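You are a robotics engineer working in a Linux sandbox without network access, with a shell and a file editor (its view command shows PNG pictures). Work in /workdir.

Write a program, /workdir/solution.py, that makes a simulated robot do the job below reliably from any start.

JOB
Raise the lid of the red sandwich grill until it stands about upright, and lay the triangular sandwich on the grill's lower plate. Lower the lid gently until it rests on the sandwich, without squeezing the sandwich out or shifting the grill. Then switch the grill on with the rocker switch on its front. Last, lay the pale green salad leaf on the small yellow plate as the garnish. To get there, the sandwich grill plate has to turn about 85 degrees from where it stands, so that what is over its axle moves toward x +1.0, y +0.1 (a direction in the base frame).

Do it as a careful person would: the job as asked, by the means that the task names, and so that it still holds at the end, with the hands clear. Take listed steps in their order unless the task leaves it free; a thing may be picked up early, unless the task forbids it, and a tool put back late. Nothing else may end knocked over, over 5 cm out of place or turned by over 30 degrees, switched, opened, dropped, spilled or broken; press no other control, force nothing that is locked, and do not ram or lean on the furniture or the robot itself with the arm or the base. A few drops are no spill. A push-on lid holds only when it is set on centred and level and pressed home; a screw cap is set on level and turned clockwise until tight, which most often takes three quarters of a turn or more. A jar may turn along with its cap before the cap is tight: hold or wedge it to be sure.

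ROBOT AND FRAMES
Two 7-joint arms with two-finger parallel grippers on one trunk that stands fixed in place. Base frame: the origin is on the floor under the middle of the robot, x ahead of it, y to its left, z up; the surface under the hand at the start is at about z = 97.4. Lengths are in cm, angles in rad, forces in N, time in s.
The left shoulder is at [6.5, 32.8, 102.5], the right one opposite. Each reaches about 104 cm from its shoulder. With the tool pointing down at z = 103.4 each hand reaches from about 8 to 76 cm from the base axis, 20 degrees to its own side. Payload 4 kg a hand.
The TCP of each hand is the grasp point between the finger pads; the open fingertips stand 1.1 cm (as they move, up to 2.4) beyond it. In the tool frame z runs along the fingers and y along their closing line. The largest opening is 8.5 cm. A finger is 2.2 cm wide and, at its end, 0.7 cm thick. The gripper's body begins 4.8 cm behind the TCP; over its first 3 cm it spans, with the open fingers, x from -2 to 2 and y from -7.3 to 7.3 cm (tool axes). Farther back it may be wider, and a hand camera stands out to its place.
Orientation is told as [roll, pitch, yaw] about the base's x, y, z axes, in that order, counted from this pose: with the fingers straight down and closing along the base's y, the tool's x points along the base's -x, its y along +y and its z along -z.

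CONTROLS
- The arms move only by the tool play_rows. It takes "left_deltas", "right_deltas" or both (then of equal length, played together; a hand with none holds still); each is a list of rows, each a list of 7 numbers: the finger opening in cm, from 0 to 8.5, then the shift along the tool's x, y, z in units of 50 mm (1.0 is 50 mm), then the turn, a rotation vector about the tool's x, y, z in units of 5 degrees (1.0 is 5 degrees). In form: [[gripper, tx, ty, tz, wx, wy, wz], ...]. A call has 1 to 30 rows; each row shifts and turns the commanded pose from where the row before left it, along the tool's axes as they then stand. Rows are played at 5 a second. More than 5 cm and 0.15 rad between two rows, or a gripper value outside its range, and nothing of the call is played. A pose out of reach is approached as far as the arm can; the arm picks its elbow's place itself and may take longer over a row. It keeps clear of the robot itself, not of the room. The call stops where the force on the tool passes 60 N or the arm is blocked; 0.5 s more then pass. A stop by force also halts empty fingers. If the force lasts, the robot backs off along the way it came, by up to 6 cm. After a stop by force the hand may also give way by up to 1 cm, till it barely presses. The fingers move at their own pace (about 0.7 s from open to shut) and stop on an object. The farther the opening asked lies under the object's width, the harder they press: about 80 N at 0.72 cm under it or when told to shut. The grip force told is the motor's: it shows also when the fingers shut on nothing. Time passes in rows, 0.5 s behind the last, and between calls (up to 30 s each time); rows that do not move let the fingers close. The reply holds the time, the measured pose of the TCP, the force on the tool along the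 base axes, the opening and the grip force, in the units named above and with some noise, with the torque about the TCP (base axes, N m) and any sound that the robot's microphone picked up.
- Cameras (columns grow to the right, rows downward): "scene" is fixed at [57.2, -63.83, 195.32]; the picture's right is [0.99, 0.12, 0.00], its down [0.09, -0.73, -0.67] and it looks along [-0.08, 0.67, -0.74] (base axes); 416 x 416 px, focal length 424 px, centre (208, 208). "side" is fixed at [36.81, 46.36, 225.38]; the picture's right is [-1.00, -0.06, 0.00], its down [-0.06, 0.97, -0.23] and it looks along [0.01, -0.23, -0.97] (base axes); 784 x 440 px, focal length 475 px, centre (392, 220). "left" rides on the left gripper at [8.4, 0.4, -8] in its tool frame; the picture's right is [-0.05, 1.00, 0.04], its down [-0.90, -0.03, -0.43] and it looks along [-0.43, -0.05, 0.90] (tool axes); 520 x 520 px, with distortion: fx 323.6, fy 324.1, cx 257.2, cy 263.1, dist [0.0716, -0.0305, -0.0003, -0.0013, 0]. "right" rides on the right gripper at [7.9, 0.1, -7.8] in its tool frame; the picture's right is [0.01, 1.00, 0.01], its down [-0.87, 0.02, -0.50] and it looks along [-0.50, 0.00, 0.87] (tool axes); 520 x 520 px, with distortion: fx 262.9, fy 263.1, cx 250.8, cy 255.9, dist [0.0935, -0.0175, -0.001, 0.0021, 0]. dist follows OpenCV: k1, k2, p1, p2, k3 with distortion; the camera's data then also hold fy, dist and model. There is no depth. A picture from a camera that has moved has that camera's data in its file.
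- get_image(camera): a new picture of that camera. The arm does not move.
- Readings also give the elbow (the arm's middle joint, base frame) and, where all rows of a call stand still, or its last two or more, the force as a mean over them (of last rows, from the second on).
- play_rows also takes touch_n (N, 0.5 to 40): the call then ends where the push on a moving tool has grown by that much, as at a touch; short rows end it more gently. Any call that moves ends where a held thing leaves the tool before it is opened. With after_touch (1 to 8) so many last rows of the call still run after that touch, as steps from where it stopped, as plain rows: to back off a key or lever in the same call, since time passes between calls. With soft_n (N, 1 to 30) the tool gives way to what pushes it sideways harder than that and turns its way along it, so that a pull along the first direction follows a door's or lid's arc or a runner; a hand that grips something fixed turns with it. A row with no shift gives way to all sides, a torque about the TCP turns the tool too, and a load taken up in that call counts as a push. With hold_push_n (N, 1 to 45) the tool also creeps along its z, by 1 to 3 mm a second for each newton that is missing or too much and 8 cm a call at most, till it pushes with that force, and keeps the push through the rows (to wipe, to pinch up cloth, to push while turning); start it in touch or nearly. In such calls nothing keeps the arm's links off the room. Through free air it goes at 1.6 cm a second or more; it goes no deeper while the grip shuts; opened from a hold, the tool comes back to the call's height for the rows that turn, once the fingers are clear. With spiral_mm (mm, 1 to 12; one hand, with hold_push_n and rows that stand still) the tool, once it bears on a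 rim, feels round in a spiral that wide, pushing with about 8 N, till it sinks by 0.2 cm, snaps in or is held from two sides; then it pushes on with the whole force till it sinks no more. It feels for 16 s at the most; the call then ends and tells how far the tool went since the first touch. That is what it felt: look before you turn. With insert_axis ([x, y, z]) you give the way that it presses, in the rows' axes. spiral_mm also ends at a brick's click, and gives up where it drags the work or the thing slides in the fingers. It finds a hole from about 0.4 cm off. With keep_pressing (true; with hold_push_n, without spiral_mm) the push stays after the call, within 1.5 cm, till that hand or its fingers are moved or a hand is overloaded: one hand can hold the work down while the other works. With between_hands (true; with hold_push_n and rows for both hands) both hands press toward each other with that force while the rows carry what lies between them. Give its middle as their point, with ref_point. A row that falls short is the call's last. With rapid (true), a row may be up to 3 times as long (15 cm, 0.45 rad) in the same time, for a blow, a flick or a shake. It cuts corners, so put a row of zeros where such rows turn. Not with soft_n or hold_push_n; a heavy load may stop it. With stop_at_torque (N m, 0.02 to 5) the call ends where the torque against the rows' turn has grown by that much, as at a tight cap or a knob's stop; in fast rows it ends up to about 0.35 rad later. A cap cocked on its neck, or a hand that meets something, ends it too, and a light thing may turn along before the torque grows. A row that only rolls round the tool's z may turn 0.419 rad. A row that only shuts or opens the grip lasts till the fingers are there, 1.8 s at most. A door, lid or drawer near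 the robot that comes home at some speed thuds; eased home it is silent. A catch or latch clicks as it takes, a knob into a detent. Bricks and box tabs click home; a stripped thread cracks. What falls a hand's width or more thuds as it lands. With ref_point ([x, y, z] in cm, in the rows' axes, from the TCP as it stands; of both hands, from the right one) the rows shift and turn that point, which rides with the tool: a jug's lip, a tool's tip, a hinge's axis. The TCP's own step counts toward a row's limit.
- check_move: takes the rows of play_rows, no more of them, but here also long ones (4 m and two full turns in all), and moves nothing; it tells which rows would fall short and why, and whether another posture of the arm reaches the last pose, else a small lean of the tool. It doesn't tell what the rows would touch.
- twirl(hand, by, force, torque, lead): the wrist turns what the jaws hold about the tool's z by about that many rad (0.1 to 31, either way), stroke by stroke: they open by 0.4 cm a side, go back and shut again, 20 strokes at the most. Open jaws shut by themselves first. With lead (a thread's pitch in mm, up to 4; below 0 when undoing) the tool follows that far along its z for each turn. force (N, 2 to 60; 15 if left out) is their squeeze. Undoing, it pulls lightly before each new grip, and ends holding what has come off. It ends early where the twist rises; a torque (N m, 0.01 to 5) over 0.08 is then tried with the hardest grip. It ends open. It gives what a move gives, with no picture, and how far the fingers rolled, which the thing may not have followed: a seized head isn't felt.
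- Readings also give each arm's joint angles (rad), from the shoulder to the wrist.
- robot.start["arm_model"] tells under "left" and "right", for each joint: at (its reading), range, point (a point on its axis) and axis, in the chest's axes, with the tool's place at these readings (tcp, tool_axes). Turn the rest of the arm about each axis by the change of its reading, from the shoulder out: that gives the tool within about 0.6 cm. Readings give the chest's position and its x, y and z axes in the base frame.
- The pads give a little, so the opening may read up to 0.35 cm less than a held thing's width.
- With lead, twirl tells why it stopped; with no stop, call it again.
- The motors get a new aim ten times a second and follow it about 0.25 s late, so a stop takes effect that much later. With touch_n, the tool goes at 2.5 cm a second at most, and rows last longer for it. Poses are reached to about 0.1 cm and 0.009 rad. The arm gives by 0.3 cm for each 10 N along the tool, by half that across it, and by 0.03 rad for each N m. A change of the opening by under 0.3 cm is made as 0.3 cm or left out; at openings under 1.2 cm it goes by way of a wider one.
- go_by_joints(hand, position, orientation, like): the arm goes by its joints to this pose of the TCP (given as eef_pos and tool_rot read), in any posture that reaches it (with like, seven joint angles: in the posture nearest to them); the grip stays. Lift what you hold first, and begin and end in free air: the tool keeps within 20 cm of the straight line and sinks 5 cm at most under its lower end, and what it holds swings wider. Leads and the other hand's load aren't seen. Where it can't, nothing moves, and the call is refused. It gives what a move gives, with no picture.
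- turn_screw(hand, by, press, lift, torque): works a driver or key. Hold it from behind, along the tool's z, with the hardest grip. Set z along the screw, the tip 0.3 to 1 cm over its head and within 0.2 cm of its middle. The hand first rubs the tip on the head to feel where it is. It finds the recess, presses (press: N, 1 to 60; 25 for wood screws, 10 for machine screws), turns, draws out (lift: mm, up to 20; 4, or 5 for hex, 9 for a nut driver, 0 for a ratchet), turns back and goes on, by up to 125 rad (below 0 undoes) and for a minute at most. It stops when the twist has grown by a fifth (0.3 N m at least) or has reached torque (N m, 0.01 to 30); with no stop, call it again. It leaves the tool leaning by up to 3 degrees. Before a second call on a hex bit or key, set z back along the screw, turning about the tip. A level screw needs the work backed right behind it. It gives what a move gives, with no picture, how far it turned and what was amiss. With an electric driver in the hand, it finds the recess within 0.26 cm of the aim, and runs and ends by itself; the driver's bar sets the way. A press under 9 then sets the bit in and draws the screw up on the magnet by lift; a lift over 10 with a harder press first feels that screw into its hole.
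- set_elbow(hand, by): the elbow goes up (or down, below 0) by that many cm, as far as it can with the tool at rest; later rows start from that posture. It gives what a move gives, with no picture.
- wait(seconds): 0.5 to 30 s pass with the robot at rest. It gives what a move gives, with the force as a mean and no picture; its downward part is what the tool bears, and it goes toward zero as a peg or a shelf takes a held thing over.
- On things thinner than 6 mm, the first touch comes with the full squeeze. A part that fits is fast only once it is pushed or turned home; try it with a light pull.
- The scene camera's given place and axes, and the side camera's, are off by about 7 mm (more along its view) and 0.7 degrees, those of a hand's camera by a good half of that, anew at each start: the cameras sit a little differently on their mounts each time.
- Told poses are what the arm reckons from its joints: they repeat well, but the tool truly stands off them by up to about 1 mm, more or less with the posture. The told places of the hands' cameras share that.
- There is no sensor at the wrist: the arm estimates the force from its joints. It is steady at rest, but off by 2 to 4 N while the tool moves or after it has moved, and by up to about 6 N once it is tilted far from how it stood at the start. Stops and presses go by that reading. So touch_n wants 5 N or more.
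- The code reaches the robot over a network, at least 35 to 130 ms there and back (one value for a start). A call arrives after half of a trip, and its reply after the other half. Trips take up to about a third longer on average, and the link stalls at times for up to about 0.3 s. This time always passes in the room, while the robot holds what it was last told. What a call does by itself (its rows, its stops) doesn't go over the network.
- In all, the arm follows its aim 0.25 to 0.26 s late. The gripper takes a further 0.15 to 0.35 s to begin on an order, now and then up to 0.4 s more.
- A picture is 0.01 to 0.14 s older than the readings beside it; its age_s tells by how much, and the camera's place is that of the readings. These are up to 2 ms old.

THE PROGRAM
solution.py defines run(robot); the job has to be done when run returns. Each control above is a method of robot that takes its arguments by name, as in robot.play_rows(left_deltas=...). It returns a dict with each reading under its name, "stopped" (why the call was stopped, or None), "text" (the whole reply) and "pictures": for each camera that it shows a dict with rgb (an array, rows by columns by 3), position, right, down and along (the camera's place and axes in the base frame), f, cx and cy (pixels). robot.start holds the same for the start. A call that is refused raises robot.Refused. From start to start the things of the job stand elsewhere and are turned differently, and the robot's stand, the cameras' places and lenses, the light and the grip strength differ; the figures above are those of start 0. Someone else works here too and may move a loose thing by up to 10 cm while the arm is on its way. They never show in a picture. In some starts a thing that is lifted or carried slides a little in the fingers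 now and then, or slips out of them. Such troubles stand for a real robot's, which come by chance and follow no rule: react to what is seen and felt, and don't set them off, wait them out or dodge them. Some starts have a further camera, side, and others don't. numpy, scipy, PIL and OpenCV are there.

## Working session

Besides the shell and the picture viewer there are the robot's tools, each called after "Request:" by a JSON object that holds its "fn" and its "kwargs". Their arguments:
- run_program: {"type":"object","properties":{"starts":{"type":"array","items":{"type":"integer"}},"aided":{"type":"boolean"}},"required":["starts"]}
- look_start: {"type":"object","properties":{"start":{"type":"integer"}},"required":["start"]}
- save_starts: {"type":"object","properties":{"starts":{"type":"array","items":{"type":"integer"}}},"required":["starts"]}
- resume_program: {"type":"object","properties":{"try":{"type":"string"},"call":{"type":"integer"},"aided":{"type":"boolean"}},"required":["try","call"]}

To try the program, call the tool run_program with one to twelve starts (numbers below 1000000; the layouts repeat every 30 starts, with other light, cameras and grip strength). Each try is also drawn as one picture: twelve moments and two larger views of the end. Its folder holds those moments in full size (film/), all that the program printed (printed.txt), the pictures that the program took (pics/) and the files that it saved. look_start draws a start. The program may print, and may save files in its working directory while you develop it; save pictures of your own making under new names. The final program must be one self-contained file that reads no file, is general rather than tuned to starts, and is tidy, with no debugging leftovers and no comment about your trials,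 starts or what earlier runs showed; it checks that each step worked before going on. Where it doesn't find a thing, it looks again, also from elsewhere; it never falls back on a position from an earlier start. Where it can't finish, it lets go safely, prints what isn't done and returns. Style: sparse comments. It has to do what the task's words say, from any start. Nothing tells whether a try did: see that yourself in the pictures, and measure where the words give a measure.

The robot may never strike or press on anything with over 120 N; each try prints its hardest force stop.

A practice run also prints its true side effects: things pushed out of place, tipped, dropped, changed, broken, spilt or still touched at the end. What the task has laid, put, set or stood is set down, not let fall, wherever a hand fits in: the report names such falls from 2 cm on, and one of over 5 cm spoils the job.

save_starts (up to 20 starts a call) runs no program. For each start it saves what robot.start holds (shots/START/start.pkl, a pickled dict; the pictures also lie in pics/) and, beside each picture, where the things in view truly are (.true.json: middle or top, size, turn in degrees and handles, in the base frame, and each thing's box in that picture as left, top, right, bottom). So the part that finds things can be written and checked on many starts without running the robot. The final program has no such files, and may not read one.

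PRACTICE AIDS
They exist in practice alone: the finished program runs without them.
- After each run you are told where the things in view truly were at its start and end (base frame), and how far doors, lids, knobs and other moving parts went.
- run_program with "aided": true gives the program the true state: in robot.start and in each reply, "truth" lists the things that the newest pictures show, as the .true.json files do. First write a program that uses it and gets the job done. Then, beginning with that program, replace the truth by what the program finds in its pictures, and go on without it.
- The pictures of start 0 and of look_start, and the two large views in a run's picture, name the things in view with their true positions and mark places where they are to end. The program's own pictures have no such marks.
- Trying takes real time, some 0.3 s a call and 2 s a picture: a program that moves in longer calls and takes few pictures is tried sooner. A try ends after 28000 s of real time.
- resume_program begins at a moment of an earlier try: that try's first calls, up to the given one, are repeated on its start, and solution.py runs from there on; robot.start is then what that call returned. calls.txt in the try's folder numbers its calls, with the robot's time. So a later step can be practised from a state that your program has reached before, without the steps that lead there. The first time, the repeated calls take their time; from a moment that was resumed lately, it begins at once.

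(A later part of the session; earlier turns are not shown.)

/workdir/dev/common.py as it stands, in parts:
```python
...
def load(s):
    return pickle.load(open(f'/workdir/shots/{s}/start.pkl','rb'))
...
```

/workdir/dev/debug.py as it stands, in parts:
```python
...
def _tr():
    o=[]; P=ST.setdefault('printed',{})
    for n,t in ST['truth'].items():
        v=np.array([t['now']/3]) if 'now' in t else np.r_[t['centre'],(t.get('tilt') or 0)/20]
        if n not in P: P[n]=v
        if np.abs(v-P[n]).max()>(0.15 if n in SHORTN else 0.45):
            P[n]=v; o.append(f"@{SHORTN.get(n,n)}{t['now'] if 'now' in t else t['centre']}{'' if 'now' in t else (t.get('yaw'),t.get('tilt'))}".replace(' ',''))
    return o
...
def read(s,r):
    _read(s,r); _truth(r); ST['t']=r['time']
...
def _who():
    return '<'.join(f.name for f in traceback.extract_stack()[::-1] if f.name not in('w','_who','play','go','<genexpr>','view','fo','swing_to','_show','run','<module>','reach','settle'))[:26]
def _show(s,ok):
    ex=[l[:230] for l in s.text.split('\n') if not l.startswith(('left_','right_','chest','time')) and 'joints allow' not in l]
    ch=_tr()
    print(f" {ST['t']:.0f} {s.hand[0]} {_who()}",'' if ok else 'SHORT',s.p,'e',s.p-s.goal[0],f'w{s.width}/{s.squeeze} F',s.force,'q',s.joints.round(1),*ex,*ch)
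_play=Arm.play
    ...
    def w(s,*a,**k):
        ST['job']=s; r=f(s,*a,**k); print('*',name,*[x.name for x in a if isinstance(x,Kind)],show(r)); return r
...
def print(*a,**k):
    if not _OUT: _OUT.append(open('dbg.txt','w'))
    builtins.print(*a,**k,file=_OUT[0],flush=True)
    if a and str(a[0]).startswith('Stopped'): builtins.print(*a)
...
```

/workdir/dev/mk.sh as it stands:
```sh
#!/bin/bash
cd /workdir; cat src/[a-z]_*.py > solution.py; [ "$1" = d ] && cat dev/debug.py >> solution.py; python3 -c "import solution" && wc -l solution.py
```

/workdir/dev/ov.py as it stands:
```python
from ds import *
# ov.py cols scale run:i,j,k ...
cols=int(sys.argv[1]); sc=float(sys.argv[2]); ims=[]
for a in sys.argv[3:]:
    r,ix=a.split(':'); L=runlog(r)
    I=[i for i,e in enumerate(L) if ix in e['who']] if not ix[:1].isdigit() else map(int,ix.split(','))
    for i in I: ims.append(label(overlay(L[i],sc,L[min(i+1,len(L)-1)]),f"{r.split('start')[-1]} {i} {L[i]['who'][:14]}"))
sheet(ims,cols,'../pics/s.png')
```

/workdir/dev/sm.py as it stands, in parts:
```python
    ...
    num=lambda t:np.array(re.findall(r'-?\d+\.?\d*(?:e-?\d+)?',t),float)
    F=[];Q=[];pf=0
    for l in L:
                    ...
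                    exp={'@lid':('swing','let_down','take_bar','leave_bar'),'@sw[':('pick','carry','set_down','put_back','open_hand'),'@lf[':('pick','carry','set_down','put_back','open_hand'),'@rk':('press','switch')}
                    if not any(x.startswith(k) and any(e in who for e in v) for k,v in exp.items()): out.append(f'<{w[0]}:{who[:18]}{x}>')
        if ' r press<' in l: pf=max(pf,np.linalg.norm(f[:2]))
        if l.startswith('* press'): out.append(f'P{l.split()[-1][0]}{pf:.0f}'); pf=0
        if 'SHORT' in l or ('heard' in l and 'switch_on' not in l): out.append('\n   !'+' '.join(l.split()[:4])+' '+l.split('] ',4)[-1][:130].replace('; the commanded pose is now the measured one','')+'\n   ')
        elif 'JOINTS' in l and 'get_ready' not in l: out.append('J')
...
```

```bash
cd /workdir; python3 dev/sm.py 014
```

```text
014_start10 no-sa g[-0.03  0.18  0.21] yaw0.2 k0.0 m0.98 H0,0,42,90 top100 
   Traceback (most recent call last): 
014_start22 <JOINTS:get_ready<_run_cod@lf[34.3,12.5,90.1](-82.0,0)> <10:get_ready<_run_cod@lf[34.2,12.8,90.1](-79.0,0)> <JOINTS:get_ready<_run_cod@lf[33.1,14.7,90.1](-51.0,0)> <22:travel<look<find_g@lf[32.4,15.4,90.1](-39.0,0)> <25:travel<look<find_g@lf[31.6,16.1,90.1](-27.0,0)> <30:travel<look<find_g@lf[30.6,16.7,90.1](-13.0,0)> <32:travel<look<look_a@lf[30.1,16.9,90.1](-5.0,0)> <34:travel<look<look_a@lf[29.3,16.9,90.1](4.0,0)> no-sa no-le g[-0.03  0.06  0.05] yaw-0.0 k-0.2 m0.99 H0,0,28,90 <37:grip<take_bar<rais@lf[28.7,16.8,90.1](13.0,0)> top97 
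   Traceback (most recent call last): 
014_start24 g[-0.25 -0.11 -0.09] yaw-0.3 k0.4 m0.99 H0,0,42,90 top100 
   Traceback (most recent call last): 
014_start29 no-sa g[ 0.18 -0.01 -0.14] yaw0.1 k0.5 m0.98 H6,-8,42,90 top100 
   Traceback (most recent call last): 
014_start4 g[-0.02 -0.05  0.07] yaw0.0 k0.1 m0.99 H0,0,42,90 <66:swing<raise_lid<_r@gr[69.1,10.1,99.9](-93.0,2)> top100 <68:grip<leave_bar<rai@gr[69.0,10.1,99.7](-93.0,0)> 
   Traceback (most recent call last): 
014_start6 <JOINTS:get_ready<_run_cod@lf[32.9,4.5,86.3](94.0,0)> <10:get_ready<_run_cod@lf[32.9,4.8,86.3](92.0,0)> <JOINTS:get_ready<_run_cod@lf[33.6,7.3,86.3](69.0,0)> <22:travel<look<find_g@lf[34.1,7.7,86.3](43.0,0)> g[-0.17 -0.04  0.12] yaw-0.1 k0.2 m0.99 H0,0,28,90 
   !64 l swing<raise_lid<_run_code< SHORT stopped in row 1 (left hand): the held thing left the tool
    top97 
   Traceback (most recent call last): 
```

```bash
cd /workdir; sed -i "s/        v=np.array(\[t\['now'\]\/3\])/        if 'centre' not in t: continue\n&/" dev/debug.py; for s in 4 6 29 24; do echo == $s; grep "swing<raise\|leave_bar<rai" runs/014_start$s/dbg.txt | tail -10 | head -8| sed 's/  */ /g; s/q \[[^]]*\]//; s/; the commanded pose is now the measured one//; s/ l [a-z_<]* / /' | cut -c1-200; done
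```

```text
== 4
 61 [ 81.93 9.31 135.58] e [ 0.05 -0.01 -0.07] w2.32/19.8 F [-2. -0.7 -2.7]  @lid90.2
 62 [ 85.69 9.12 135.11] e [ 0.06 -0. -0.09] w2.32/19.2 F [-2.8 0.1 -4.2]  @lid97.3
 63 [ 86.16 9.08 135.02] e [ 0.02 -0.02 0.11] w2.32/19.7 F [-2.9 0. -3.7]  @lid98.3
 63 [ 86.64 9.05 134.91] e [-0.01 -0.02 0.29] w2.27/19.9 F [-3.2 0.3 -0.9]  @lid99.2
 64 [ 87.07 9.03 134.8 ] e [-0.1 -0.01 0.4 ] w2.32/19.7 F [-3.1 0.6 2.9]  @lid100.0
 65 [ 87.65 9.02 134.63] e [-0.05 0.01 0.36] w2.32/19.9 F [-4. 1.8 3.6] 
 66 [ 88.13 8.96 134.47] e [-0.1 -0.03 0.32] w2.32/20.0 F [-2.5 1.4 4.2]  @gr[69.1,10.1,99.9](-93.0,2)
 68 [ 88.13 8.95 134.44] e [-0.1 -0.04 0.29] w4.17/0.1 F [-1.6 -0.3 1.7]  @gr[69.0,10.1,99.7](-93.0,0)
== 6
 57 [ 68.99 13.75 119.71] e [-0. 0.02 0.18] w1.98/11.6 F [0.7 0.1 0.6]  @lid73.6
 58 [ 72.21 13.81 120.3 ] e [-0.02 0.02 0.31] w1.98/21.9 F [ 2.4 -1.4 0.8]  @lid79.8
 60 [ 75.53 13.86 120.59] e [0.04 0.01 0.53] w2.08/22.7 F [ 2.2 -1.2 2.5]  @lid86.1
 61 [ 78.79 13.95 120.53] e [0.05 0.03 0.73] w2.18/27.2 F [3.4 0.4 6. ]  @lid92.4
 62 [ 79.32 13.93 120.47] e [0.09 0. 0.64] w2.24/33.4 F [ 3.4 -0.1 3.9]  @lid93.3
 63 [ 79.83 13.95 120.51] e [0.12 0.01 0.72] w2.18/25.7 F [ 6.1 -1.1 4.2]  @lid92.7
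 64 SHORT [ 79.95 14. 120.46] e [0. 0. 0.] w1.76/1.2 F [ 3.3 -0.2 -0.2]  stopped in row 1 (left hand): the held thing left the tool
 65 [ 79.95 14. 120.36] e [ 0. 0. -0.1] w4.22/0.1 F [ 3.5 -0.7 -2.9]  @lid99.7
== 29
 61 [ 88.14 10.63 139.91] e [-0.16 -0.11 0.01] w2.65/25.1 F [-1.7 0.6 4.1]  @lid87.1
 63 [ 91.98 10.34 139.73] e [-0.16 -0.11 0.09] w2.77/26.2 F [0.1 0.7 3.3]  @lid93.7
 64 [ 92.51 10.3 139.64] e [-0.19 -0.11 0.07] w2.81/26.8 F [-0.9 -1.2 4.3]  @lid94.6
 65 [ 93.14 10.25 139.59] e [-0.13 -0.11 0.08] w2.81/27.2 F [-1.3 -1.1 4.9]  @lid95.6
 66 [ 93.71 10.21 139.49] e [-0.13 -0.11 0.04] w2.81/27.7 F [ 0.2 -1.4 5. ]  @lid96.6
 66 [ 94.19 10.16 139.42] e [-0.22 -0.12 0.02] w2.85/27.8 F [-0.2 -1.6 2.6]  @lid97.4
 68 [ 94.78 10.11 139.32] e [-0.18 -0.13 0.06] w2.81/23.0 F [ 0.9 -1. 3.9]  @lid98.5
 69 [ 94.97 10.14 139.15] e [ 0.01 -0.1 -0.11] w4.17/0.0 F [ 1.7 -1.2 1.5]  @lid100.0
== 24
 60 [ 77.68 2.11 133.14] e [0.01 0.04 0.06] w2.21/14.4 F [ 0.3 5.5 -2. ]  @lid88.7
 62 [ 81.33 1.67 132.82] e [0.06 0.03 0.15] w2.21/14.0 F [1.9 5. 2.2]  @lid95.2
 62 [ 81.84 1.62 132.75] e [0.04 0.04 0.18] w2.21/13.8 F [2.3 4.9 1.6]  @lid96.1
 63 [ 82.33 1.56 132.66] e [0.01 0.04 0.2 ] w2.21/13.7 F [2.9 4.8 2. ]  @lid97.0
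 64 [ 82.89 1.5 132.56] e [0.05 0.05 0.22] w2.21/14.2 F [3.1 3.5 3.5]  @lid98.0
 65 [ 83.37 1.44 132.48] e [0. 0.05 0.21] w2.21/13.4 F [3.2 3.8 2.2]  @lid98.9
 66 [ 83.94 1.35 132.36] e [0.06 0.02 0.22] w2.21/14.1 F [2.1 3.8 2.4]  @lid99.9
 68 [ 83.97 1.34 132.35] e [0.09 0.01 0.21] w4.19/0.1 F [ 1.1 1.9 -1.4] 
```

```bash
cd /workdir; python3 - <<'E'
p='dev/debug.py'; s=open(p).read()
s=s.replace("""    print(f" {ST['t']:.0f} {s.hand[0]} {_who()}",""","""    if any(w in _who() for w in ('swing','let_down','take_bar')) and 'sandwich grill plate' in ST['truth']:
        t=ST['truth']['sandwich grill plate']; d=np.array(t['handles'][0])-s.p; a=np.array(t['axis']); d=(d-a*(d@a))@s.R; ch.append('bar%.1f,%.1f'%(d[1],d[2]))
    print(f" {ST['t']:.0f} {s.hand[0]} {_who()}",""")
open(p,'w').write(s)
p='dev/sm.py'; s=open(p).read()
s=s.replace("        if ' r press<' in l","""        m=re.search(r' bar(\\S+),(\\S+)$',l)
        if m and (' l swing<' in l or ' l let_down<' in l): B.append(float(m[2]))
        if l.startswith(('* raise_lid','* lower_lid')) and B: out.append(f'bar{B[0]}[{min(B)},{max(B)}]'); B=[]
        if ' r press<' in l""").replace("F=[];Q=[];","F=[];Q=[];B=[];").replace("if not any(x.startswith(k)","if not (x.startswith('@lf') and (w[0]=='JOINTS' or w[0]=='VIEW' or float(w[0])<45)) and not any(x.startswith(k)")
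open(p,'w').write(s)
E
python3 - <<'E'
import pickle
L=pickle.load(open('/workdir/runs/011_start22/log.pkl','rb'))
print(L[3]['truth']['sandwich grill plate'],L[6]['truth']['sandwich grill plate'])
E
dev/mk.sh d; sed -n '/^def _tr():/,/^_read/p' dev/debug.py
```

```text
{'name': 'sandwich grill plate', 'centre': [61.3, 14.7, 98.5], 'handles': [[45.7, 14.6, 97.8]], 'moves': 'turns', 'axis': [-0.01, 1.0, 0.0], 'pivot': [75.0, 14.8, 96.4], 'now': -0.0, 'shut_open': [0.0, 100.0]} {'name': 'sandwich grill plate', 'centre': [79.5, 14.8, 109.5], 'handles': [[81.4, 14.8, 125.1]], 'moves': 'turns', 'axis': [-0.01, 1.0, 0.0], 'pivot': [75.0, 14.8, 96.4], 'now': 100.0, 'shut_open': [0.0, 100.0]}
1237 solution.py
def _tr():
    o=[]; P=ST.setdefault('printed',{})
    for n,t in ST['truth'].items():
        if 'centre' not in t: continue
        v=np.array([t['now']/3]) if 'now' in t else np.r_[t['centre'],(t.get('tilt') or 0)/20]
        if n not in P: P[n]=v
        if np.abs(v-P[n]).max()>(0.15 if n in SHORTN else 0.45):
            P[n]=v; o.append(f"@{SHORTN.get(n,n)}{t['now'] if 'now' in t else t['centre']}{'' if 'now' in t else (t.get('yaw'),t.get('tilt'))}".replace(' ',''))
    return o
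_read=Arm.read
```

Request:
{"fn": "run_program", "kwargs": {"starts": [29,24,22,6], "aided": true}}

```text
start 29: the program ran to its end; ended at 162 s after 89 calls; force stops 0; side effects: none; picture: runs/015_start29/film.png
truly, at the start (base frame, cm): sandwich grill plate middle [72.0, 5.9, 109.7], turned to -0.0 degrees (shut 0.0, open 100.0); sandwich middle [47.0, 32.6, 102.1], turned -26.0 degrees; endive leaf middle [46.6, 3.2, 100.4], turned 38.0 degrees; used plate middle [42.3, -21.6, 100.8], turned 34.0 degrees; rice cup middle [44.4, -39.9, 104.3], turned -108.0 degrees; rice cooker heat dial middle [56.9, -34.1, 105.3], turned to 210.0 degrees (shut 210.0, open 0.0); toaster oven timer dial middle [63.9, 41.0, 109.8], turned to 0.0 degrees (shut 0.0, open 270.0); toaster oven temperature dial middle [63.9, 41.0, 120.5], turned to 0.0 degrees (shut 0.0, open 270.0); popping corn cup middle [56.5, -56.7, 104.3], turned -87.0 degrees; rice cooker middle [71.0, -35.2, 110.0], turned -94.0 degrees; rice cooker lid middle [71.0, -35.2, 122.9], turned -94.0 degrees; can cupboard drawer middle [57.7, 24.9, 84.1], slid to 0.0 (shut 0.0, open 44.1); toaster oven door middle [67.3, 64.6, 115.2], turned to -0.0 degrees (shut 0.0, open 88.0); bread roll middle [50.1, 74.0, 102.2]
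truly, at the end (base frame, cm): sandwich grill plate middle [72.8, 5.9, 113.1], turned to 13.0 degrees (shut 0.0, open 100.0); sandwich middle [71.0, 4.6, 108.1]; sandwich grill switch middle [58.8, -5.0, 102.7], turned to -7.0 degrees (shut -7.0, open 7.0); endive leaf middle [46.6, 3.2, 100.4], turned 38.0 degrees; used plate middle [42.3, -21.6, 100.8], turned 34.0 degrees; toaster oven temperature dial middle [63.9, 41.0, 120.5], turned to 0.0 degrees (shut 0.0, open 270.0); rice cooker heat dial middle [56.9, -34.1, 105.3], turned to 210.0 degrees (shut 210.0, open 0.0); rice cup middle [44.4, -39.9, 104.3], turned -108.0 degrees; toaster oven timer dial middle [63.9, 41.0, 109.8], turned to 0.0 degrees (shut 0.0, open 270.0); bread roll middle [49.9, 73.9, 102.6], turned -153.0 degrees; rice cooker lid middle [71.0, -35.2, 122.9], turned -94.0 degrees; toaster oven door middle [67.3, 64.6, 115.2], turned to -0.0 degrees (shut 0.0, open 88.0); rice cooker middle [71.0, -35.2, 110.0], turned -94.0 degrees; sandwich grill middle [74.4, 5.8, 103.3], turned -94.0 degrees
truly, parts that move: sandwich grill plate turns from 0 (shut) to 100 (open) degrees: -0 at the start, -0 to 100 on the way, 13 at the end; rice cooker heat dial turns from 210 (shut) to 0 (open) degrees: 210 at the start, 210 to 210 on the way, 210 at the end; toaster oven timer dial turns from 0 (shut) to 270 (open) degrees: 0 at the start, 0 to 0 on the way, 0 at the end; toaster oven temperature dial turns from 0 (shut) to 270 (open) degrees: 0 at the start, 0 to 0 on the way, 0 at the end; can cupboard drawer slides from 0 (shut) to 441 (open) mm: 0 at the start, 0 to 0 on the way, 0 at the end; toaster oven door turns from 0 (shut) to 88 (open) degrees: -0 at the start, -0 to -0 on the way,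 -0 at the end; sandwich grill switch turns from -7 (shut) to 7 (open) degrees: -7 at the start, -7 to -7 on the way, -7 at the end
         ~~~~^^^
  File "solution.py", line 1226, in <lambda>
    _wrap('plan_grip',lambda r:(r[0][0],_ori(r[0][1]))); _wrap('plan_press',lambda r:(r[0],_ori(r[1])))
                                                                                           ~~~~^^^^^^
  File "solution.py", line 1223, in _ori
    def _ori(R): return 'tilt%.0f head%.0f tw%.0f'%(np.degrees(np.arccos(-R[2,2])),bearing(R[:,2]),bearing((between(R[:,2],-UP)@R@DOWN)[:,0])%360)
                                                                          ~^^^^^
TypeError: tuple indices must be integers or slices, not tuple

start 24: the program ran to its end; ended at 172 s after 91 calls; force stops 0; side effects: none; picture: runs/015_start24/film.png
truly, at the start (base frame, cm): sandwich grill plate middle [63.0, 3.9, 104.5], turned to -0.0 degrees (shut 0.0, open 100.0); sandwich middle [42.8, 29.2, 97.2], turned 86.0 degrees; sandwich grill switch middle [50.1, -6.0, 97.8], turned to -7.0 degrees (shut -7.0, open 7.0); endive leaf middle [44.3, -1.8, 95.6], turned -166.0 degrees; used plate middle [34.9, -26.9, 95.9], turned -85.0 degrees; rice cooker heat dial middle [47.3, -33.6, 100.3], turned to 210.0 degrees (shut 210.0, open 0.0); rice cup middle [37.8, -44.5, 99.3], turned -110.0 degrees; toaster oven temperature dial middle [56.5, 37.7, 114.7], turned to 0.0 degrees (shut 0.0, open 270.0); toaster oven timer dial middle [56.5, 37.7, 104.5], turned to 0.0 degrees (shut 0.0, open 270.0); rice cooker lid middle [60.6, -35.1, 117.0], turned -97.0 degrees; rice cooker middle [60.6, -35.1, 104.7], turned -97.0 degrees; toaster oven door middle [60.6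, 60.0, 109.7], turned to -0.0 degrees (shut 0.0, open 88.0); can cupboard drawer middle [50.0, 22.5, 80.0], slid to 0.0 (shut 0.0, open 42.0); bread roll middle [49.0, 68.0, 97.3]; sandwich grill middle [65.4, 3.7, 98.4], turned -97.0 degrees
truly, at the end (base frame, cm): sandwich grill plate middle [63.8, 3.8, 107.5], turned to 12.4 degrees (shut 0.0, open 100.0); sandwich middle [63.1, 5.2, 102.9]; sandwich grill switch middle [50.0, -5.9, 97.8], turned to -7.0 degrees (shut -7.0, open 7.0); endive leaf middle [44.3, -1.8, 95.6], turned -166.0 degrees; used plate middle [34.9, -26.9, 95.9], turned -85.0 degrees; toaster oven temperature dial middle [56.5, 37.7, 114.7], turned to 0.0 degrees (shut 0.0, open 270.0); rice cooker heat dial middle [47.3, -33.6, 100.3], turned to 210.0 degrees (shut 210.0, open 0.0); toaster oven door middle [60.6, 60.0, 109.7], turned to -0.0 degrees (shut 0.0, open 88.0); toaster oven timer dial middle [56.5, 37.7, 104.5], turned to 0.0 degrees (shut 0.0, open 270.0); bread roll middle [49.0, 67.8, 97.7], turned -93.0 degrees; rice cooker lid middle [60.6, -35.1, 117.0], turned -97.0 degrees; rice cup middle [37.8, -44.5, 99.3], turned -110.0 degrees; rice cooker middle [60.6, -35.1, 104.7], turned -97.0 degrees; sandwich grill middle [65.3, 3.7, 98.4], turned -97.0 degrees; bagel middle [48.9, 80.7, 96.7], turned -42.0 degrees
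truly, parts that move: sandwich grill plate turns from 0 (shut) to 100 (open) degrees: -0 at the start, -0 to 100 on the way, 12.4 at the end; sandwich grill switch turns from -7 (shut) to 7 (open) degrees: -7 at the start, -7 to -7 on the way, -7 at the end; rice cooker heat dial turns from 210 (shut) to 0 (open) degrees: 210 at the start, 210 to 210 on the way, 210 at the end; toaster oven temperature dial turns from 0 (shut) to 270 (open) degrees: 0 at the start, 0 to 0 on the way, 0 at the end; toaster oven timer dial turns from 0 (shut) to 270 (open) degrees: 0 at the start, 0 to 0 on the way, 0 at the end; toaster oven door turns from 0 (shut) to 88 (open) degrees: -0 at the start, -0 to -0 on the way, -0 at the end; can cupboard drawer slides from 0 (shut) to 420 (open) mm: 0 at the start, 0 to 0 on the way, 0 at the end
         ~~~~^^^
  File "solution.py", line 1226, in <lambda>
    _wrap('plan_grip',lambda r:(r[0][0],_ori(r[0][1]))); _wrap('plan_press',lambda r:(r[0],_ori(r[1])))
                                                                                           ~~~~^^^^^^
  File "solution.py", line 1223, in _ori
    def _ori(R): return 'tilt%.0f head%.0f tw%.0f'%(np.degrees(np.arccos(-R[2,2])),bearing(R[:,2]),bearing((between(R[:,2],-UP)@R@DOWN)[:,0])%360)
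                                                                          ~^^^^^
TypeError: tuple indices must be integers or slices, not tuple

start 22: the program ran to its end; ended at 184 s after 93 calls; force stops 0; side effects: none; picture: runs/015_start22/film.png
truly, at the start (base frame, cm): sandwich grill plate middle [61.3, 14.7, 98.5], turned to -0.0 degrees (shut 0.0, open 100.0); sandwich middle [31.5, 44.5, 91.7], turned 82.0 degrees; sandwich grill switch middle [50.3, 3.9, 92.2], turned to -7.0 degrees (shut -7.0, open 7.0); endive leaf middle [33.7, 10.3, 90.1], turned -111.0 degrees; used plate middle [37.4, -12.4, 90.4], turned -16.0 degrees; toaster oven temperature dial middle [51.3, 45.6, 108.2], turned to 0.0 degrees (shut 0.0, open 270.0); rice cup middle [36.0, -31.5, 93.6], turned -123.0 degrees; toaster oven timer dial middle [51.3, 45.6, 98.6], turned to 0.0 degrees (shut 0.0, open 270.0); popping corn cup middle [48.1, -40.8, 93.6], turned -79.0 degrees; rice cooker heat dial middle [50.8, -22.4, 94.6], turned to 210.0 degrees (shut 210.0, open 0.0); rice cooker lid middle [63.5, -22.3, 110.4], turned -90.0 degrees; rice cooker middle [63.5, -22.3, 98.7], turned -90.0 degrees; sandwich grill middle [63.6, 14.7, 92.8], turned -90.0 degrees; toaster oven door middle [52.6, 67.1, 103.5], turned to -0.0 degrees (shut 0.0, open 88.0); bread roll middle [35.7, 65.9, 91.8]; can cupboard drawer middle [47.0, 30.7, 75.4], slid to 0.0 (shut 0.0, open 39.7)
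truly, at the end (base frame, cm): sandwich grill plate middle [62.0, 14.7, 101.3], turned to 11.9 degrees (shut 0.0, open 100.0); sandwich middle [61.1, 13.6, 97.0]; sandwich grill switch middle [50.3, 3.9, 92.2], turned to -7.0 degrees (shut -7.0, open 7.0); endive leaf middle [28.6, 16.8, 90.1], turned 14.0 degrees; used plate middle [37.4, -12.4, 90.4], turned -16.0 degrees; toaster oven temperature dial middle [51.3, 45.6, 108.2], turned to 0.0 degrees (shut 0.0, open 270.0); rice cooker heat dial middle [50.8, -22.4, 94.6], turned to 210.0 degrees (shut 210.0, open 0.0); toaster oven timer dial middle [51.3, 45.6, 98.6], turned to 0.0 degrees (shut 0.0, open 270.0); rice cup middle [36.0, -31.5, 93.6], turned -123.0 degrees; rice cooker lid middle [63.5, -22.3, 110.4], turned -90.0 degrees; toaster oven door middle [52.6, 67.1, 103.5], turned to -0.0 degrees (shut 0.0, open 88.0); bread roll middle [35.8, 65.8, 92.1], turned -54.0 degrees; rice cooker middle [63.5, -22.3, 98.7], turned -90.0 degrees; sandwich grill middle [63.6, 14.7, 92.8], turned -90.0 degrees; popping corn cup middle [48.1, -40.8, 93.6], turned -79.0 degrees
truly, parts that move: sandwich grill plate turns from 0 (shut) to 100 (open) degrees: -0 at the start, -0 to 100 on the way, 11.9 at the end; sandwich grill switch turns from -7 (shut) to 7 (open) degrees: -7 at the start, -7 to -7 on the way, -7 at the end; toaster oven temperature dial turns from 0 (shut) to 270 (open) degrees: 0 at the start, 0 to 0 on the way, 0 at the end; toaster oven timer dial turns from 0 (shut) to 270 (open) degrees: 0 at the start, 0 to 0 on the way, 0 at the end; rice cooker heat dial turns from 210 (shut) to 0 (open) degrees: 210 at the start, 210 to 210 on the way, 210 at the end; toaster oven door turns from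 0 (shut) to 88 (open) degrees: -0 at the start, -0 to -0 on the way, -0 at the end; can cupboard drawer slides from 0 (shut) to 397 (open) mm: 0 at the start, 0 to 0 on the way, 0 at the end
         ~~~~^^^
  File "solution.py", line 1226, in <lambda>
    _wrap('plan_grip',lambda r:(r[0][0],_ori(r[0][1]))); _wrap('plan_press',lambda r:(r[0],_ori(r[1])))
                                                                                           ~~~~^^^^^^
  File "solution.py", line 1223, in _ori
    def _ori(R): return 'tilt%.0f head%.0f tw%.0f'%(np.degrees(np.arccos(-R[2,2])),bearing(R[:,2]),bearing((between(R[:,2],-UP)@R@DOWN)[:,0])%360)
                                                                          ~^^^^^
TypeError: tuple indices must be integers or slices, not tuple

start 6: the program ran to its end; ended at 167 s after 89 calls; force stops 0; side effects: sandwich was let fall 3 cm into its place; picture: runs/015_start6/film.png
truly, at the start (base frame, cm): sandwich grill plate middle [62.0, 13.6, 94.4], turned to -0.0 degrees (shut 0.0, open 100.0); sandwich middle [36.9, 12.4, 87.8], turned 152.0 degrees; sandwich grill switch middle [51.5, 3.0, 88.3], turned to -7.0 degrees (shut -7.0, open 7.0); endive leaf middle [33.9, 1.7, 86.3], turned 121.0 degrees; used plate middle [39.6, -17.6, 86.6], turned -32.0 degrees; toaster oven temperature dial middle [51.9, 43.3, 103.8], turned to 0.0 degrees (shut 0.0, open 270.0); rice cup middle [39.6, -39.6, 89.7], turned -51.0 degrees; toaster oven timer dial middle [51.9, 43.3, 94.5], turned to 0.0 degrees (shut 0.0, open 270.0); rice cooker heat dial middle [52.4, -22.3, 90.6], turned to 210.0 degrees (shut 210.0, open 0.0); popping corn cup middle [49.2, -49.4, 89.7], turned -139.0 degrees; rice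 cooker lid middle [64.7, -22.1, 105.9], turned -89.0 degrees; rice cooker middle [64.7, -22.1, 94.6], turned -89.0 degrees; toaster oven door middle [52.8, 64.0, 99.2], turned to -0.0 degrees (shut 0.0, open 88.0); sandwich grill middle [64.2, 13.6, 88.8], turned -89.0 degrees; can cupboard drawer middle [47.9, 28.8, 72.1], slid to 0.0 (shut 0.0, open 38.3); popcorn bowl middle [54.8, -64.3, 89.7], turned -120.0 degrees
truly, at the end (base frame, cm): sandwich grill plate middle [62.7, 13.6, 97.2], turned to 12.3 degrees (shut 0.0, open 100.0); sandwich middle [62.8, 14.0, 92.9]; sandwich grill switch middle [51.5, 3.0, 88.3], turned to -7.0 degrees (shut -7.0, open 7.0); endive leaf middle [37.9, 10.0, 86.3], turned 22.0 degrees; used plate middle [39.6, -17.6, 86.6], turned -32.0 degrees; rice cooker heat dial middle [52.4, -22.3, 90.6], turned to 210.0 degrees (shut 210.0, open 0.0); toaster oven temperature dial middle [51.9, 43.3, 103.8], turned to 0.0 degrees (shut 0.0, open 270.0); rice cooker lid middle [64.7, -22.1, 105.9], turned -89.0 degrees; rice cooker middle [64.7, -22.1, 94.6], turned -89.0 degrees; sandwich grill middle [64.2, 13.6, 88.8], turned -89.0 degrees; toaster oven door middle [52.8, 64.0, 99.2], turned to -0.0 degrees (shut 0.0, open 88.0); toaster oven timer dial middle [51.9, 43.3, 94.5], turned to 0.0 degrees (shut 0.0, open 270.0); rice cup middle [39.6, -39.6, 89.7], turned -51.0 degrees; bread roll middle [37.2, 70.3, 88.2], turned -145.0 degrees; grocery carton middle [67.0, -3.6, 142.2], turned -86.0 degrees
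truly, parts that move: sandwich grill plate turns from 0 (shut) to 100 (open) degrees: -0 at the start, -0 to 100 on the way, 12.3 at the end; sandwich grill switch turns from -7 (shut) to 7 (open) degrees: -7 at the start, -7 to -7 on the way, -7 at the end; toaster oven temperature dial turns from 0 (shut) to 270 (open) degrees: 0 at the start, 0 to 0 on the way, 0 at the end; toaster oven timer dial turns from 0 (shut) to 270 (open) degrees: 0 at the start, 0 to 0 on the way, 0 at the end; rice cooker heat dial turns from 210 (shut) to 0 (open) degrees: 210 at the start, 210 to 210 on the way, 210 at the end; toaster oven door turns from 0 (shut) to 88 (open) degrees: -0 at the start, -0 to -0 on the way, -0 at the end; can cupboard drawer slides from 0 (shut) to 383 (open) mm: 0 at the start, 0 to 0 on the way, 0 at the end
         ~~~~^^^
  File "solution.py", line 1226, in <lambda>
    _wrap('plan_grip',lambda r:(r[0][0],_ori(r[0][1]))); _wrap('plan_press',lambda r:(r[0],_ori(r[1])))
                                                                                           ~~~~^^^^^^
  File "solution.py", line 1223, in _ori
    def _ori(R): return 'tilt%.0f head%.0f tw%.0f'%(np.degrees(np.arccos(-R[2,2])),bearing(R[:,2]),bearing((between(R[:,2],-UP)@R@DOWN)[:,0])%360)
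                                                                          ~^^^^^
TypeError: tuple indices must be integers or slices, not tuple
```

```bash
cd /workdir; python3 dev/sm.py 015
```

```text
015_start22 no-sa no-le g[ 0.04  0.09 -0.03] yaw0.0 k-0.2 m0.99 H0,0,28,90 <70:swing<raise_lid<_r@gr[63.7,14.7,93.0](-90.0,2)> top100 <72:grip<leave_bar<rai@gr[63.6,14.7,92.8](-90.0,0)> bar0.1[0.1,1.2] sa:t20h83w263 w6.15/3.7 J H0,0,28,90 <162:let_down<lower_lid@sw[61.1,13.6,97.0](None,None)> bar0.1[-0.9,0.9] no-le 
   Traceback (most recent call last): 
015_start24 g[-0.14 -0.18 -0.25] yaw-0.2 k0.8 m0.99 H0,0,42,90 top100 bar0.2[0.2,0.7] J sa:t20h-94w86 w6.64/2.8 H0,0,42,90 <150:let_down<lower_lid@sw[63.1,5.2,102.9](None,None)> bar-0.2[-2.0,0.0] 
   Traceback (most recent call last): 
015_start29 no-sa g[ 0.2  -0.02 -0.07] yaw0.1 k0.7 m0.98 H6,-8,42,90 top99 bar0.2[0.2,0.9] sa:t30h-26w154 w6.98/3.5 H6,-8,42,90 <139:let_down<lower_lid@sw[71.0,4.6,108.1](None,None)> bar-0.4[-2.0,0.1] 
   Traceback (most recent call last): 
015_start6 g[-0.17 -0.05  0.14] yaw-0.1 k0.3 m0.99 H0,0,28,90 top100 bar0.5[-1.0,0.7] sa:t30h152w152 w5.95/3.0 NOTHELD H0,0,28,90 <142:let_down<lower_lid@sw[62.8,14.0,92.9](None,None)> bar-0.1[-1.6,0.5] 
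   Traceback (most recent call last): 
```

```bash
cd /workdir; sed -i "s/_wrap('plan_press',lambda r:(r\[0\],_ori(r\[1\])))/_wrap('plan_press',lambda r:(r[2][0],_ori(r[2][1])))/" dev/debug.py
cat > dev/lg.sh <<'E'
#!/bin/bash
# lg.sh run from to
awk "/$2/{f=1} f{print} /$3/{if(f)exit}" /workdir/runs/$1/dbg.txt | sed 's/  */ /g; s/q \[[^]]*\]//; s/; the commanded pose is now the measured one//; s/\[ /[/g; s/ e \[[^ ]* [^ ]* \([^]]*\)\]/ ez\1/' | grep -v " fit " | cut -c1-200
E
chmod +x dev/lg.sh; dev/lg.sh 015_start6 "plan_grip" "\* load_sand"; grep -n " 9[0-9]\.\| 10[0-5]\." runs/015_start6/calls.txt | cut -d: -f2 | tr '\n' ';'
```

```text
* plan_grip sandwich (array([36.81, 12.39, 88.37]), 'tilt30 head152 tw152')
 84 l travel<pick<load_sandwich< [36.83 12.41 94.02] ez0.05 w8.51/0.1 F [0. 0.3 0.1] 
 VIEW 7 pick<load_sandwich<_run_co
* detect sandwich [37.11 12.4 85.84 151.62 0.88]
 85 l pick<load_sandwich<_run_co [37.06 12.41 93.92] ez-0.05 w8.51/0.1 F [0.6 0.4 0.2] 
 87 l pick<load_sandwich<_run_co [37.06 12.39 88.3 ] ez-0.07 w8.51/0.0 F [-0.5 0.1 -0.2] 
 88 l grip<pick<load_sandwich<_r [37.11 12.4 88.43] ez0.06 w5.95/3.0 F [-0.5 0.8 1.4]  @sw[37.5,13.6,87.8](None,None) @lf[34.7,7.7,87.0](62.0,33)
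 90 l pick<load_sandwich<_run_co [37.1 12.49 94.03] ez0.06 w5.95/2.5 F [-1.3 -0.1 -1.5]  @sw[37.5,13.6,93.1](None,None) @lf[34.8,7.5,86.3](57.0,0)
 VIEW 8 pick<load_sandwich<_run_co
* holds True
 98 l travel<carry<load_sandwich [61.34 13.46 96.71] ez-0.23 w5.95/3.0 F [1.7 0.5 -3.2]  @sw[62.4,12.7,95.7](None,None) @lf[36.9,9.5,86.3](32.0,0)
 VIEW 9 carry<load_sandwich<_run_c
* holds False
 100 l grip<open_hand<carry<load_ [61.31 13.49 96.72] ez-0.22 w7.97/0.2 F [1.7 -0.3 -2.2]  @sw[62.9,13.9,93.3](None,None) @lf[37.3,9.7,86.3](28.0,0)
 102 l open_hand<carry<load_sandw [59.2 11.16 102.15] ez-0.19 w7.97/0.0 F [1.9 -0.3 -1. ]  @lf[37.8,10.0,86.3](23.0,0)
 106 l travel<look<find<load_sand [48.99 15.45 115.87] ez-0.04 w7.97/0.2 F [3. -1.2 -0.6] 
 VIEW 10 look<find<load_sandwich<_r
* detect sandwich [61.85 14.86 91.41 44.46 0.89]
* load_sandwich None
54 96.7 s play_rows;55 98.5 s play_rows;56 98.6 s get_image;57 100.0 s play_rows;58 101.8 s play_rows;
```

```bash
cd /workdir/dev; python3 ov.py 4 0.65 015_start6:7,8,9 015_start29:carry
```

```text
(no output)
```

View /workdir/pics/s.png

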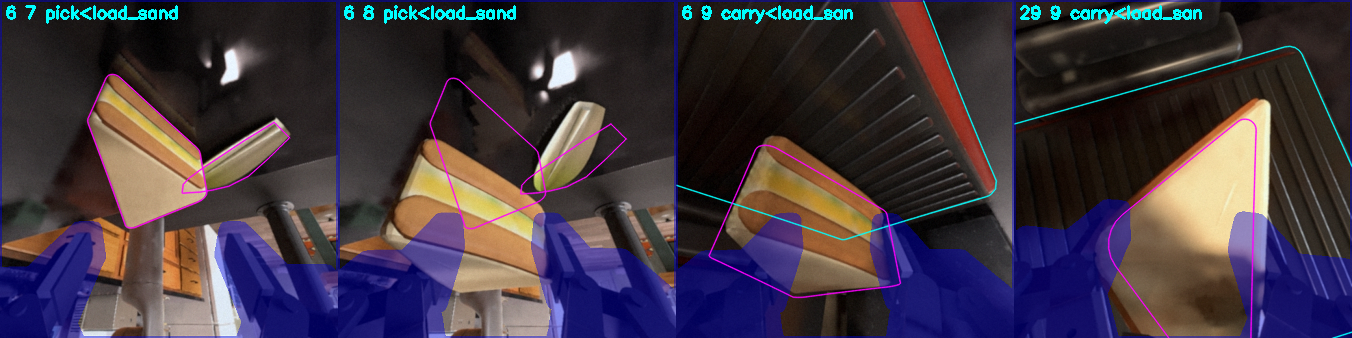

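```bash
cd /workdir; for s in 24 6; do dev/lg.sh 015_start$s "grip<take_bar<lower" "leave_bar<let" | sed 's/ l [a-z_<]* / /' | tail -15; echo; done;  dev/lg.sh 015_start22 "swing<raise" "leave_bar<rai" | sed 's/ l [a-z_<]* / /'
```

```text
 127 [80.83 1.67 132.98] ez-0.17 w2.21/13.6 F [2.4 4.4 -11.5]  @lid93.4 bar-0.1,-0.2
 129 [77.29 2.09 133.17] ez0.14 w2.24/17.2 F [2.7 2.4 -5.4]  @lid86.6 bar-0.0,-0.3
 130 [73.91 2.45 132.87] ez0.3  w2.69/48.5 F [3.1 2.5 -1.2]  @lid79.8 bar-0.1,-0.5
 132 [70.46 2.86 131.99] ez0.16 w2.8/80.3 F [2.7 1.1 0.5]  @lid72.9 bar0.0,-0.8
 134 [67.22 3.21 130.53] ez-0.23 w3.04/77.6 F [2.7 5.1 -3.4]  @lid65.9 bar-0.0,-1.3
 135 [64.2 3.56 128.66] ez-0.57 w3.04/73.9 F [6.1 2.5 -10.7]  @lid59.1 bar-0.1,-1.7
 136 [61.47 3.87 126.77] ez-0.51 w2.85/73.8 F [6.8 1.2 -10.5]  @lid53.2 bar-0.1,-1.8
 138 [58.85 4.17 124.46] ez-0.58 w2.59/37.3 F [5.2 0.8 -9.2]  @lid47.1 bar-0.1,-2.0
* swing 47.60429436819358
 141 [58.75 4.12 124.43] ez-0.61 w2.59/0.8 F [-1.7 -0.6 -2.1]  @lid46.2 bar0.3,-2.0
 142 [57.62 4.44 126.11] ez-0.11 w2.59/1.3 F [-0.7 2.7 -3.8]  @lid47.5 bar0.1,0.0
 144 [51.81 4.92 118.79] ez-0.2  w5.63/0.5 F [0.4 2.3 -4.5]  @lid27.3 bar1.6,-0.0
 150 [48.25 5.28 109.72] ez-0.07 w5.63/0.0 F [0.8 0.3 0.7]  @lid12.4 @sw[63.1,5.2,102.9](None,None) bar0.1,-0.9
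 151 [47.43 5.43 110.18] ez-0.05 w5.63/0.0 F [1. 0.4 -0.2]  bar-0.2,-0.0
 152 [43.33 5.87 114.59] ez-0.04 w5.63/0.0 F [1. 1.6 -1.3]  bar-0.2,6.0

 121 [78.19 13.84 120.5 ] ez-0.34 w1.98/22.3 F [2.8 -2.5 -14.1]  @lid93.3 bar-0.1,-0.1
 122 [74.98 13.78 120.65] ez-0.05 w1.98/21.9 F [5.6 -3.3 -10.6]  @lid86.5 bar-0.0,-0.2
 123 [71.81 13.73 120.36] ez0.16 w1.98/22.1 F [5.4 -2.5 -8.9]  @lid79.7 bar-0.1,-0.3
 125 [68.65 13.67 119.65] ez0.29 w1.98/21.9 F [2.8 -2.3 0.4]  @lid73.0 bar-0.0,-0.5
 126 [65.63 13.6 118.45] ez0.07 w1.98/21.5 F [2.1 -1.4 0.1]  @lid66.2 bar-0.1,-0.7
 128 [62.91 13.52 116.98] ez-0.09 w2.08/22.1 F [3.8 -3.1 -4.4]  @lid59.8 bar-0.0,-1.0
 129 [60.41 13.49 115.26] ez-0.07 w2.18/27.2 F [5.1 -2.8 -6.1]  @lid53.7 bar-0.1,-1.2
 130 [58.24 13.45 113.03] ez-0.26 w2.53/45.9 F [7.5 -3.9 -9.5]  @lid47.4 bar-0.0,-1.6
* swing 47.87556459263967
 133 [58.23 13.45 112.91] ez-0.38 w2.37/1.1 F [1.1 -0.3 -2.1]  @lid46.7 bar0.2,-1.7
 134 [57.08 13.46 114.62] ez-0.01 w2.37/1.4 F [3. -0.4 -5.7]  @lid47.9 bar0.2,0.4
 136 [51.83 13.4 108.03] ez-0.05 w5.5/1.8 F [0.9 -0.9 -5.4]  @lid27.5 bar1.8,0.4
 142 [48.76 13.3 99.64] ez0.19 w5.47/0.1 F [1.6 -1.4 -1.3]  @lid12.3 @sw[62.8,14.0,92.9](None,None) bar0.7,-0.5
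 144 [47.66 13.33 100.12] ez0.11 w5.47/0.1 F [2.5 0.5 -0.6]  bar0.0,0.5
 145 [44.38 13.23 105.19] ez0.14 w5.47/0.1 F [2.6 -1.1 -1.5]  bar0.0,6.5

 49 [46.02 14.66 100.97] ez-0.23 w2.08/20.6 F [-1.2 -2.8 -4.7]  @lid6.0 bar0.1,0.1
 50 [46.62 14.66 104.34] ez-0.23 w2.08/20.7 F [-5.3 -2. -5.1]  @lid12.5 bar0.1,0.2
 51 [47.62 14.67 107.71] ez-0.15 w2.08/20.7 F [-9.1 -0.7 -4.7]  @lid19.2 bar0.0,0.4
 52 [48.96 14.7 110.96] ez-0.09 w2.12/20.0 F [-11.1 -1.8 -1.6]  @lid26.0 bar0.0,0.6
 54 [50.75 14.69 114.13] ez0.03 w2.12/20.8 F [-9.7 0. -0.2]  @lid33.1 bar-0.0,0.7
 55 [52.94 14.73 116.98] ez0.06 w2.12/20.7 F [-7.9 0.7 -1.8]  @lid40.1 bar-0.0,0.8
 56 [55.59 14.73 119.45] ez0.05 w2.12/20.0 F [-6.8 0.3 -1.3]  @lid47.3 bar0.0,0.7
 58 [58.54 14.74 121.53] ez-0.01 w2.12/20.5 F [-6.5 0.6 -1.1]  @lid54.6 bar-0.0,0.7
 59 [61.69 14.76 123.2 ] ez-0.1  w2.12/20.3 F [-4.6 -1.2 -0.9]  @lid61.6 bar-0.1,0.7
 60 [65.04 14.79 124.5 ] ez-0.13 w2.12/21.1 F [-2.8 -0.1 0.6]  @lid68.8 bar0.0,0.6
 62 [68.55 14.79 125.37] ez-0.2  w2.12/20.3 F [-3.7 -1.6 -3.6]  @lid76.0 bar-0.0,0.7
 65 [72.05 14.83 125.79] ez-0.19 w2.12/19.8 F [-3.3 -0.4 -4.3]  @lid83.4 bar-0.1,1.0
 66 [75.47 14.83 125.73] ez-0.2  w2.12/20.5 F [-5. -2.4 -2.4]  @lid90.4 bar-0.1,1.1
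 67 [78.98 14.86 125.29] ez-0.23 w2.12/20.5 F [-3.3 1.2 -3.8]  @lid97.5 bar-0.1,1.2
 68 [79.43 14.86 125.2 ] ez-0.04 w2.12/20.6 F [-3.9 1.2 -2.3]  @lid98.4 bar-0.0,1.2
 68 [79.88 14.87 125.08] ez0.08 w2.12/20.7 F [-2.8 -1.5 1.2]  @lid99.3 bar-0.1,1.2
 69 [80.27 14.88 125. ] ez0.16 w2.12/20.3 F [-3.7 -1.9 3.4]  @lid100.0 bar-0.0,1.2
 70 [80.82 14.87 124.85] ez0.12 w2.12/20.6 F [-5. -2.5 3.1]  bar-0.1,1.2
 70 [81.25 14.88 124.73] ez0.13 w2.12/20.3 F [-5.2 -2.4 3.7]  @gr[63.7,14.7,93.0](-90.0,2) bar-0.1,1.1
* swing 99.73340964060519
 72 [81.39 14.92 124.5 ] ez-0.1  w4.2/0.0 F [-2.4 0.3 -0.1]  @gr[63.6,14.7,92.8](-90.0,0)
```

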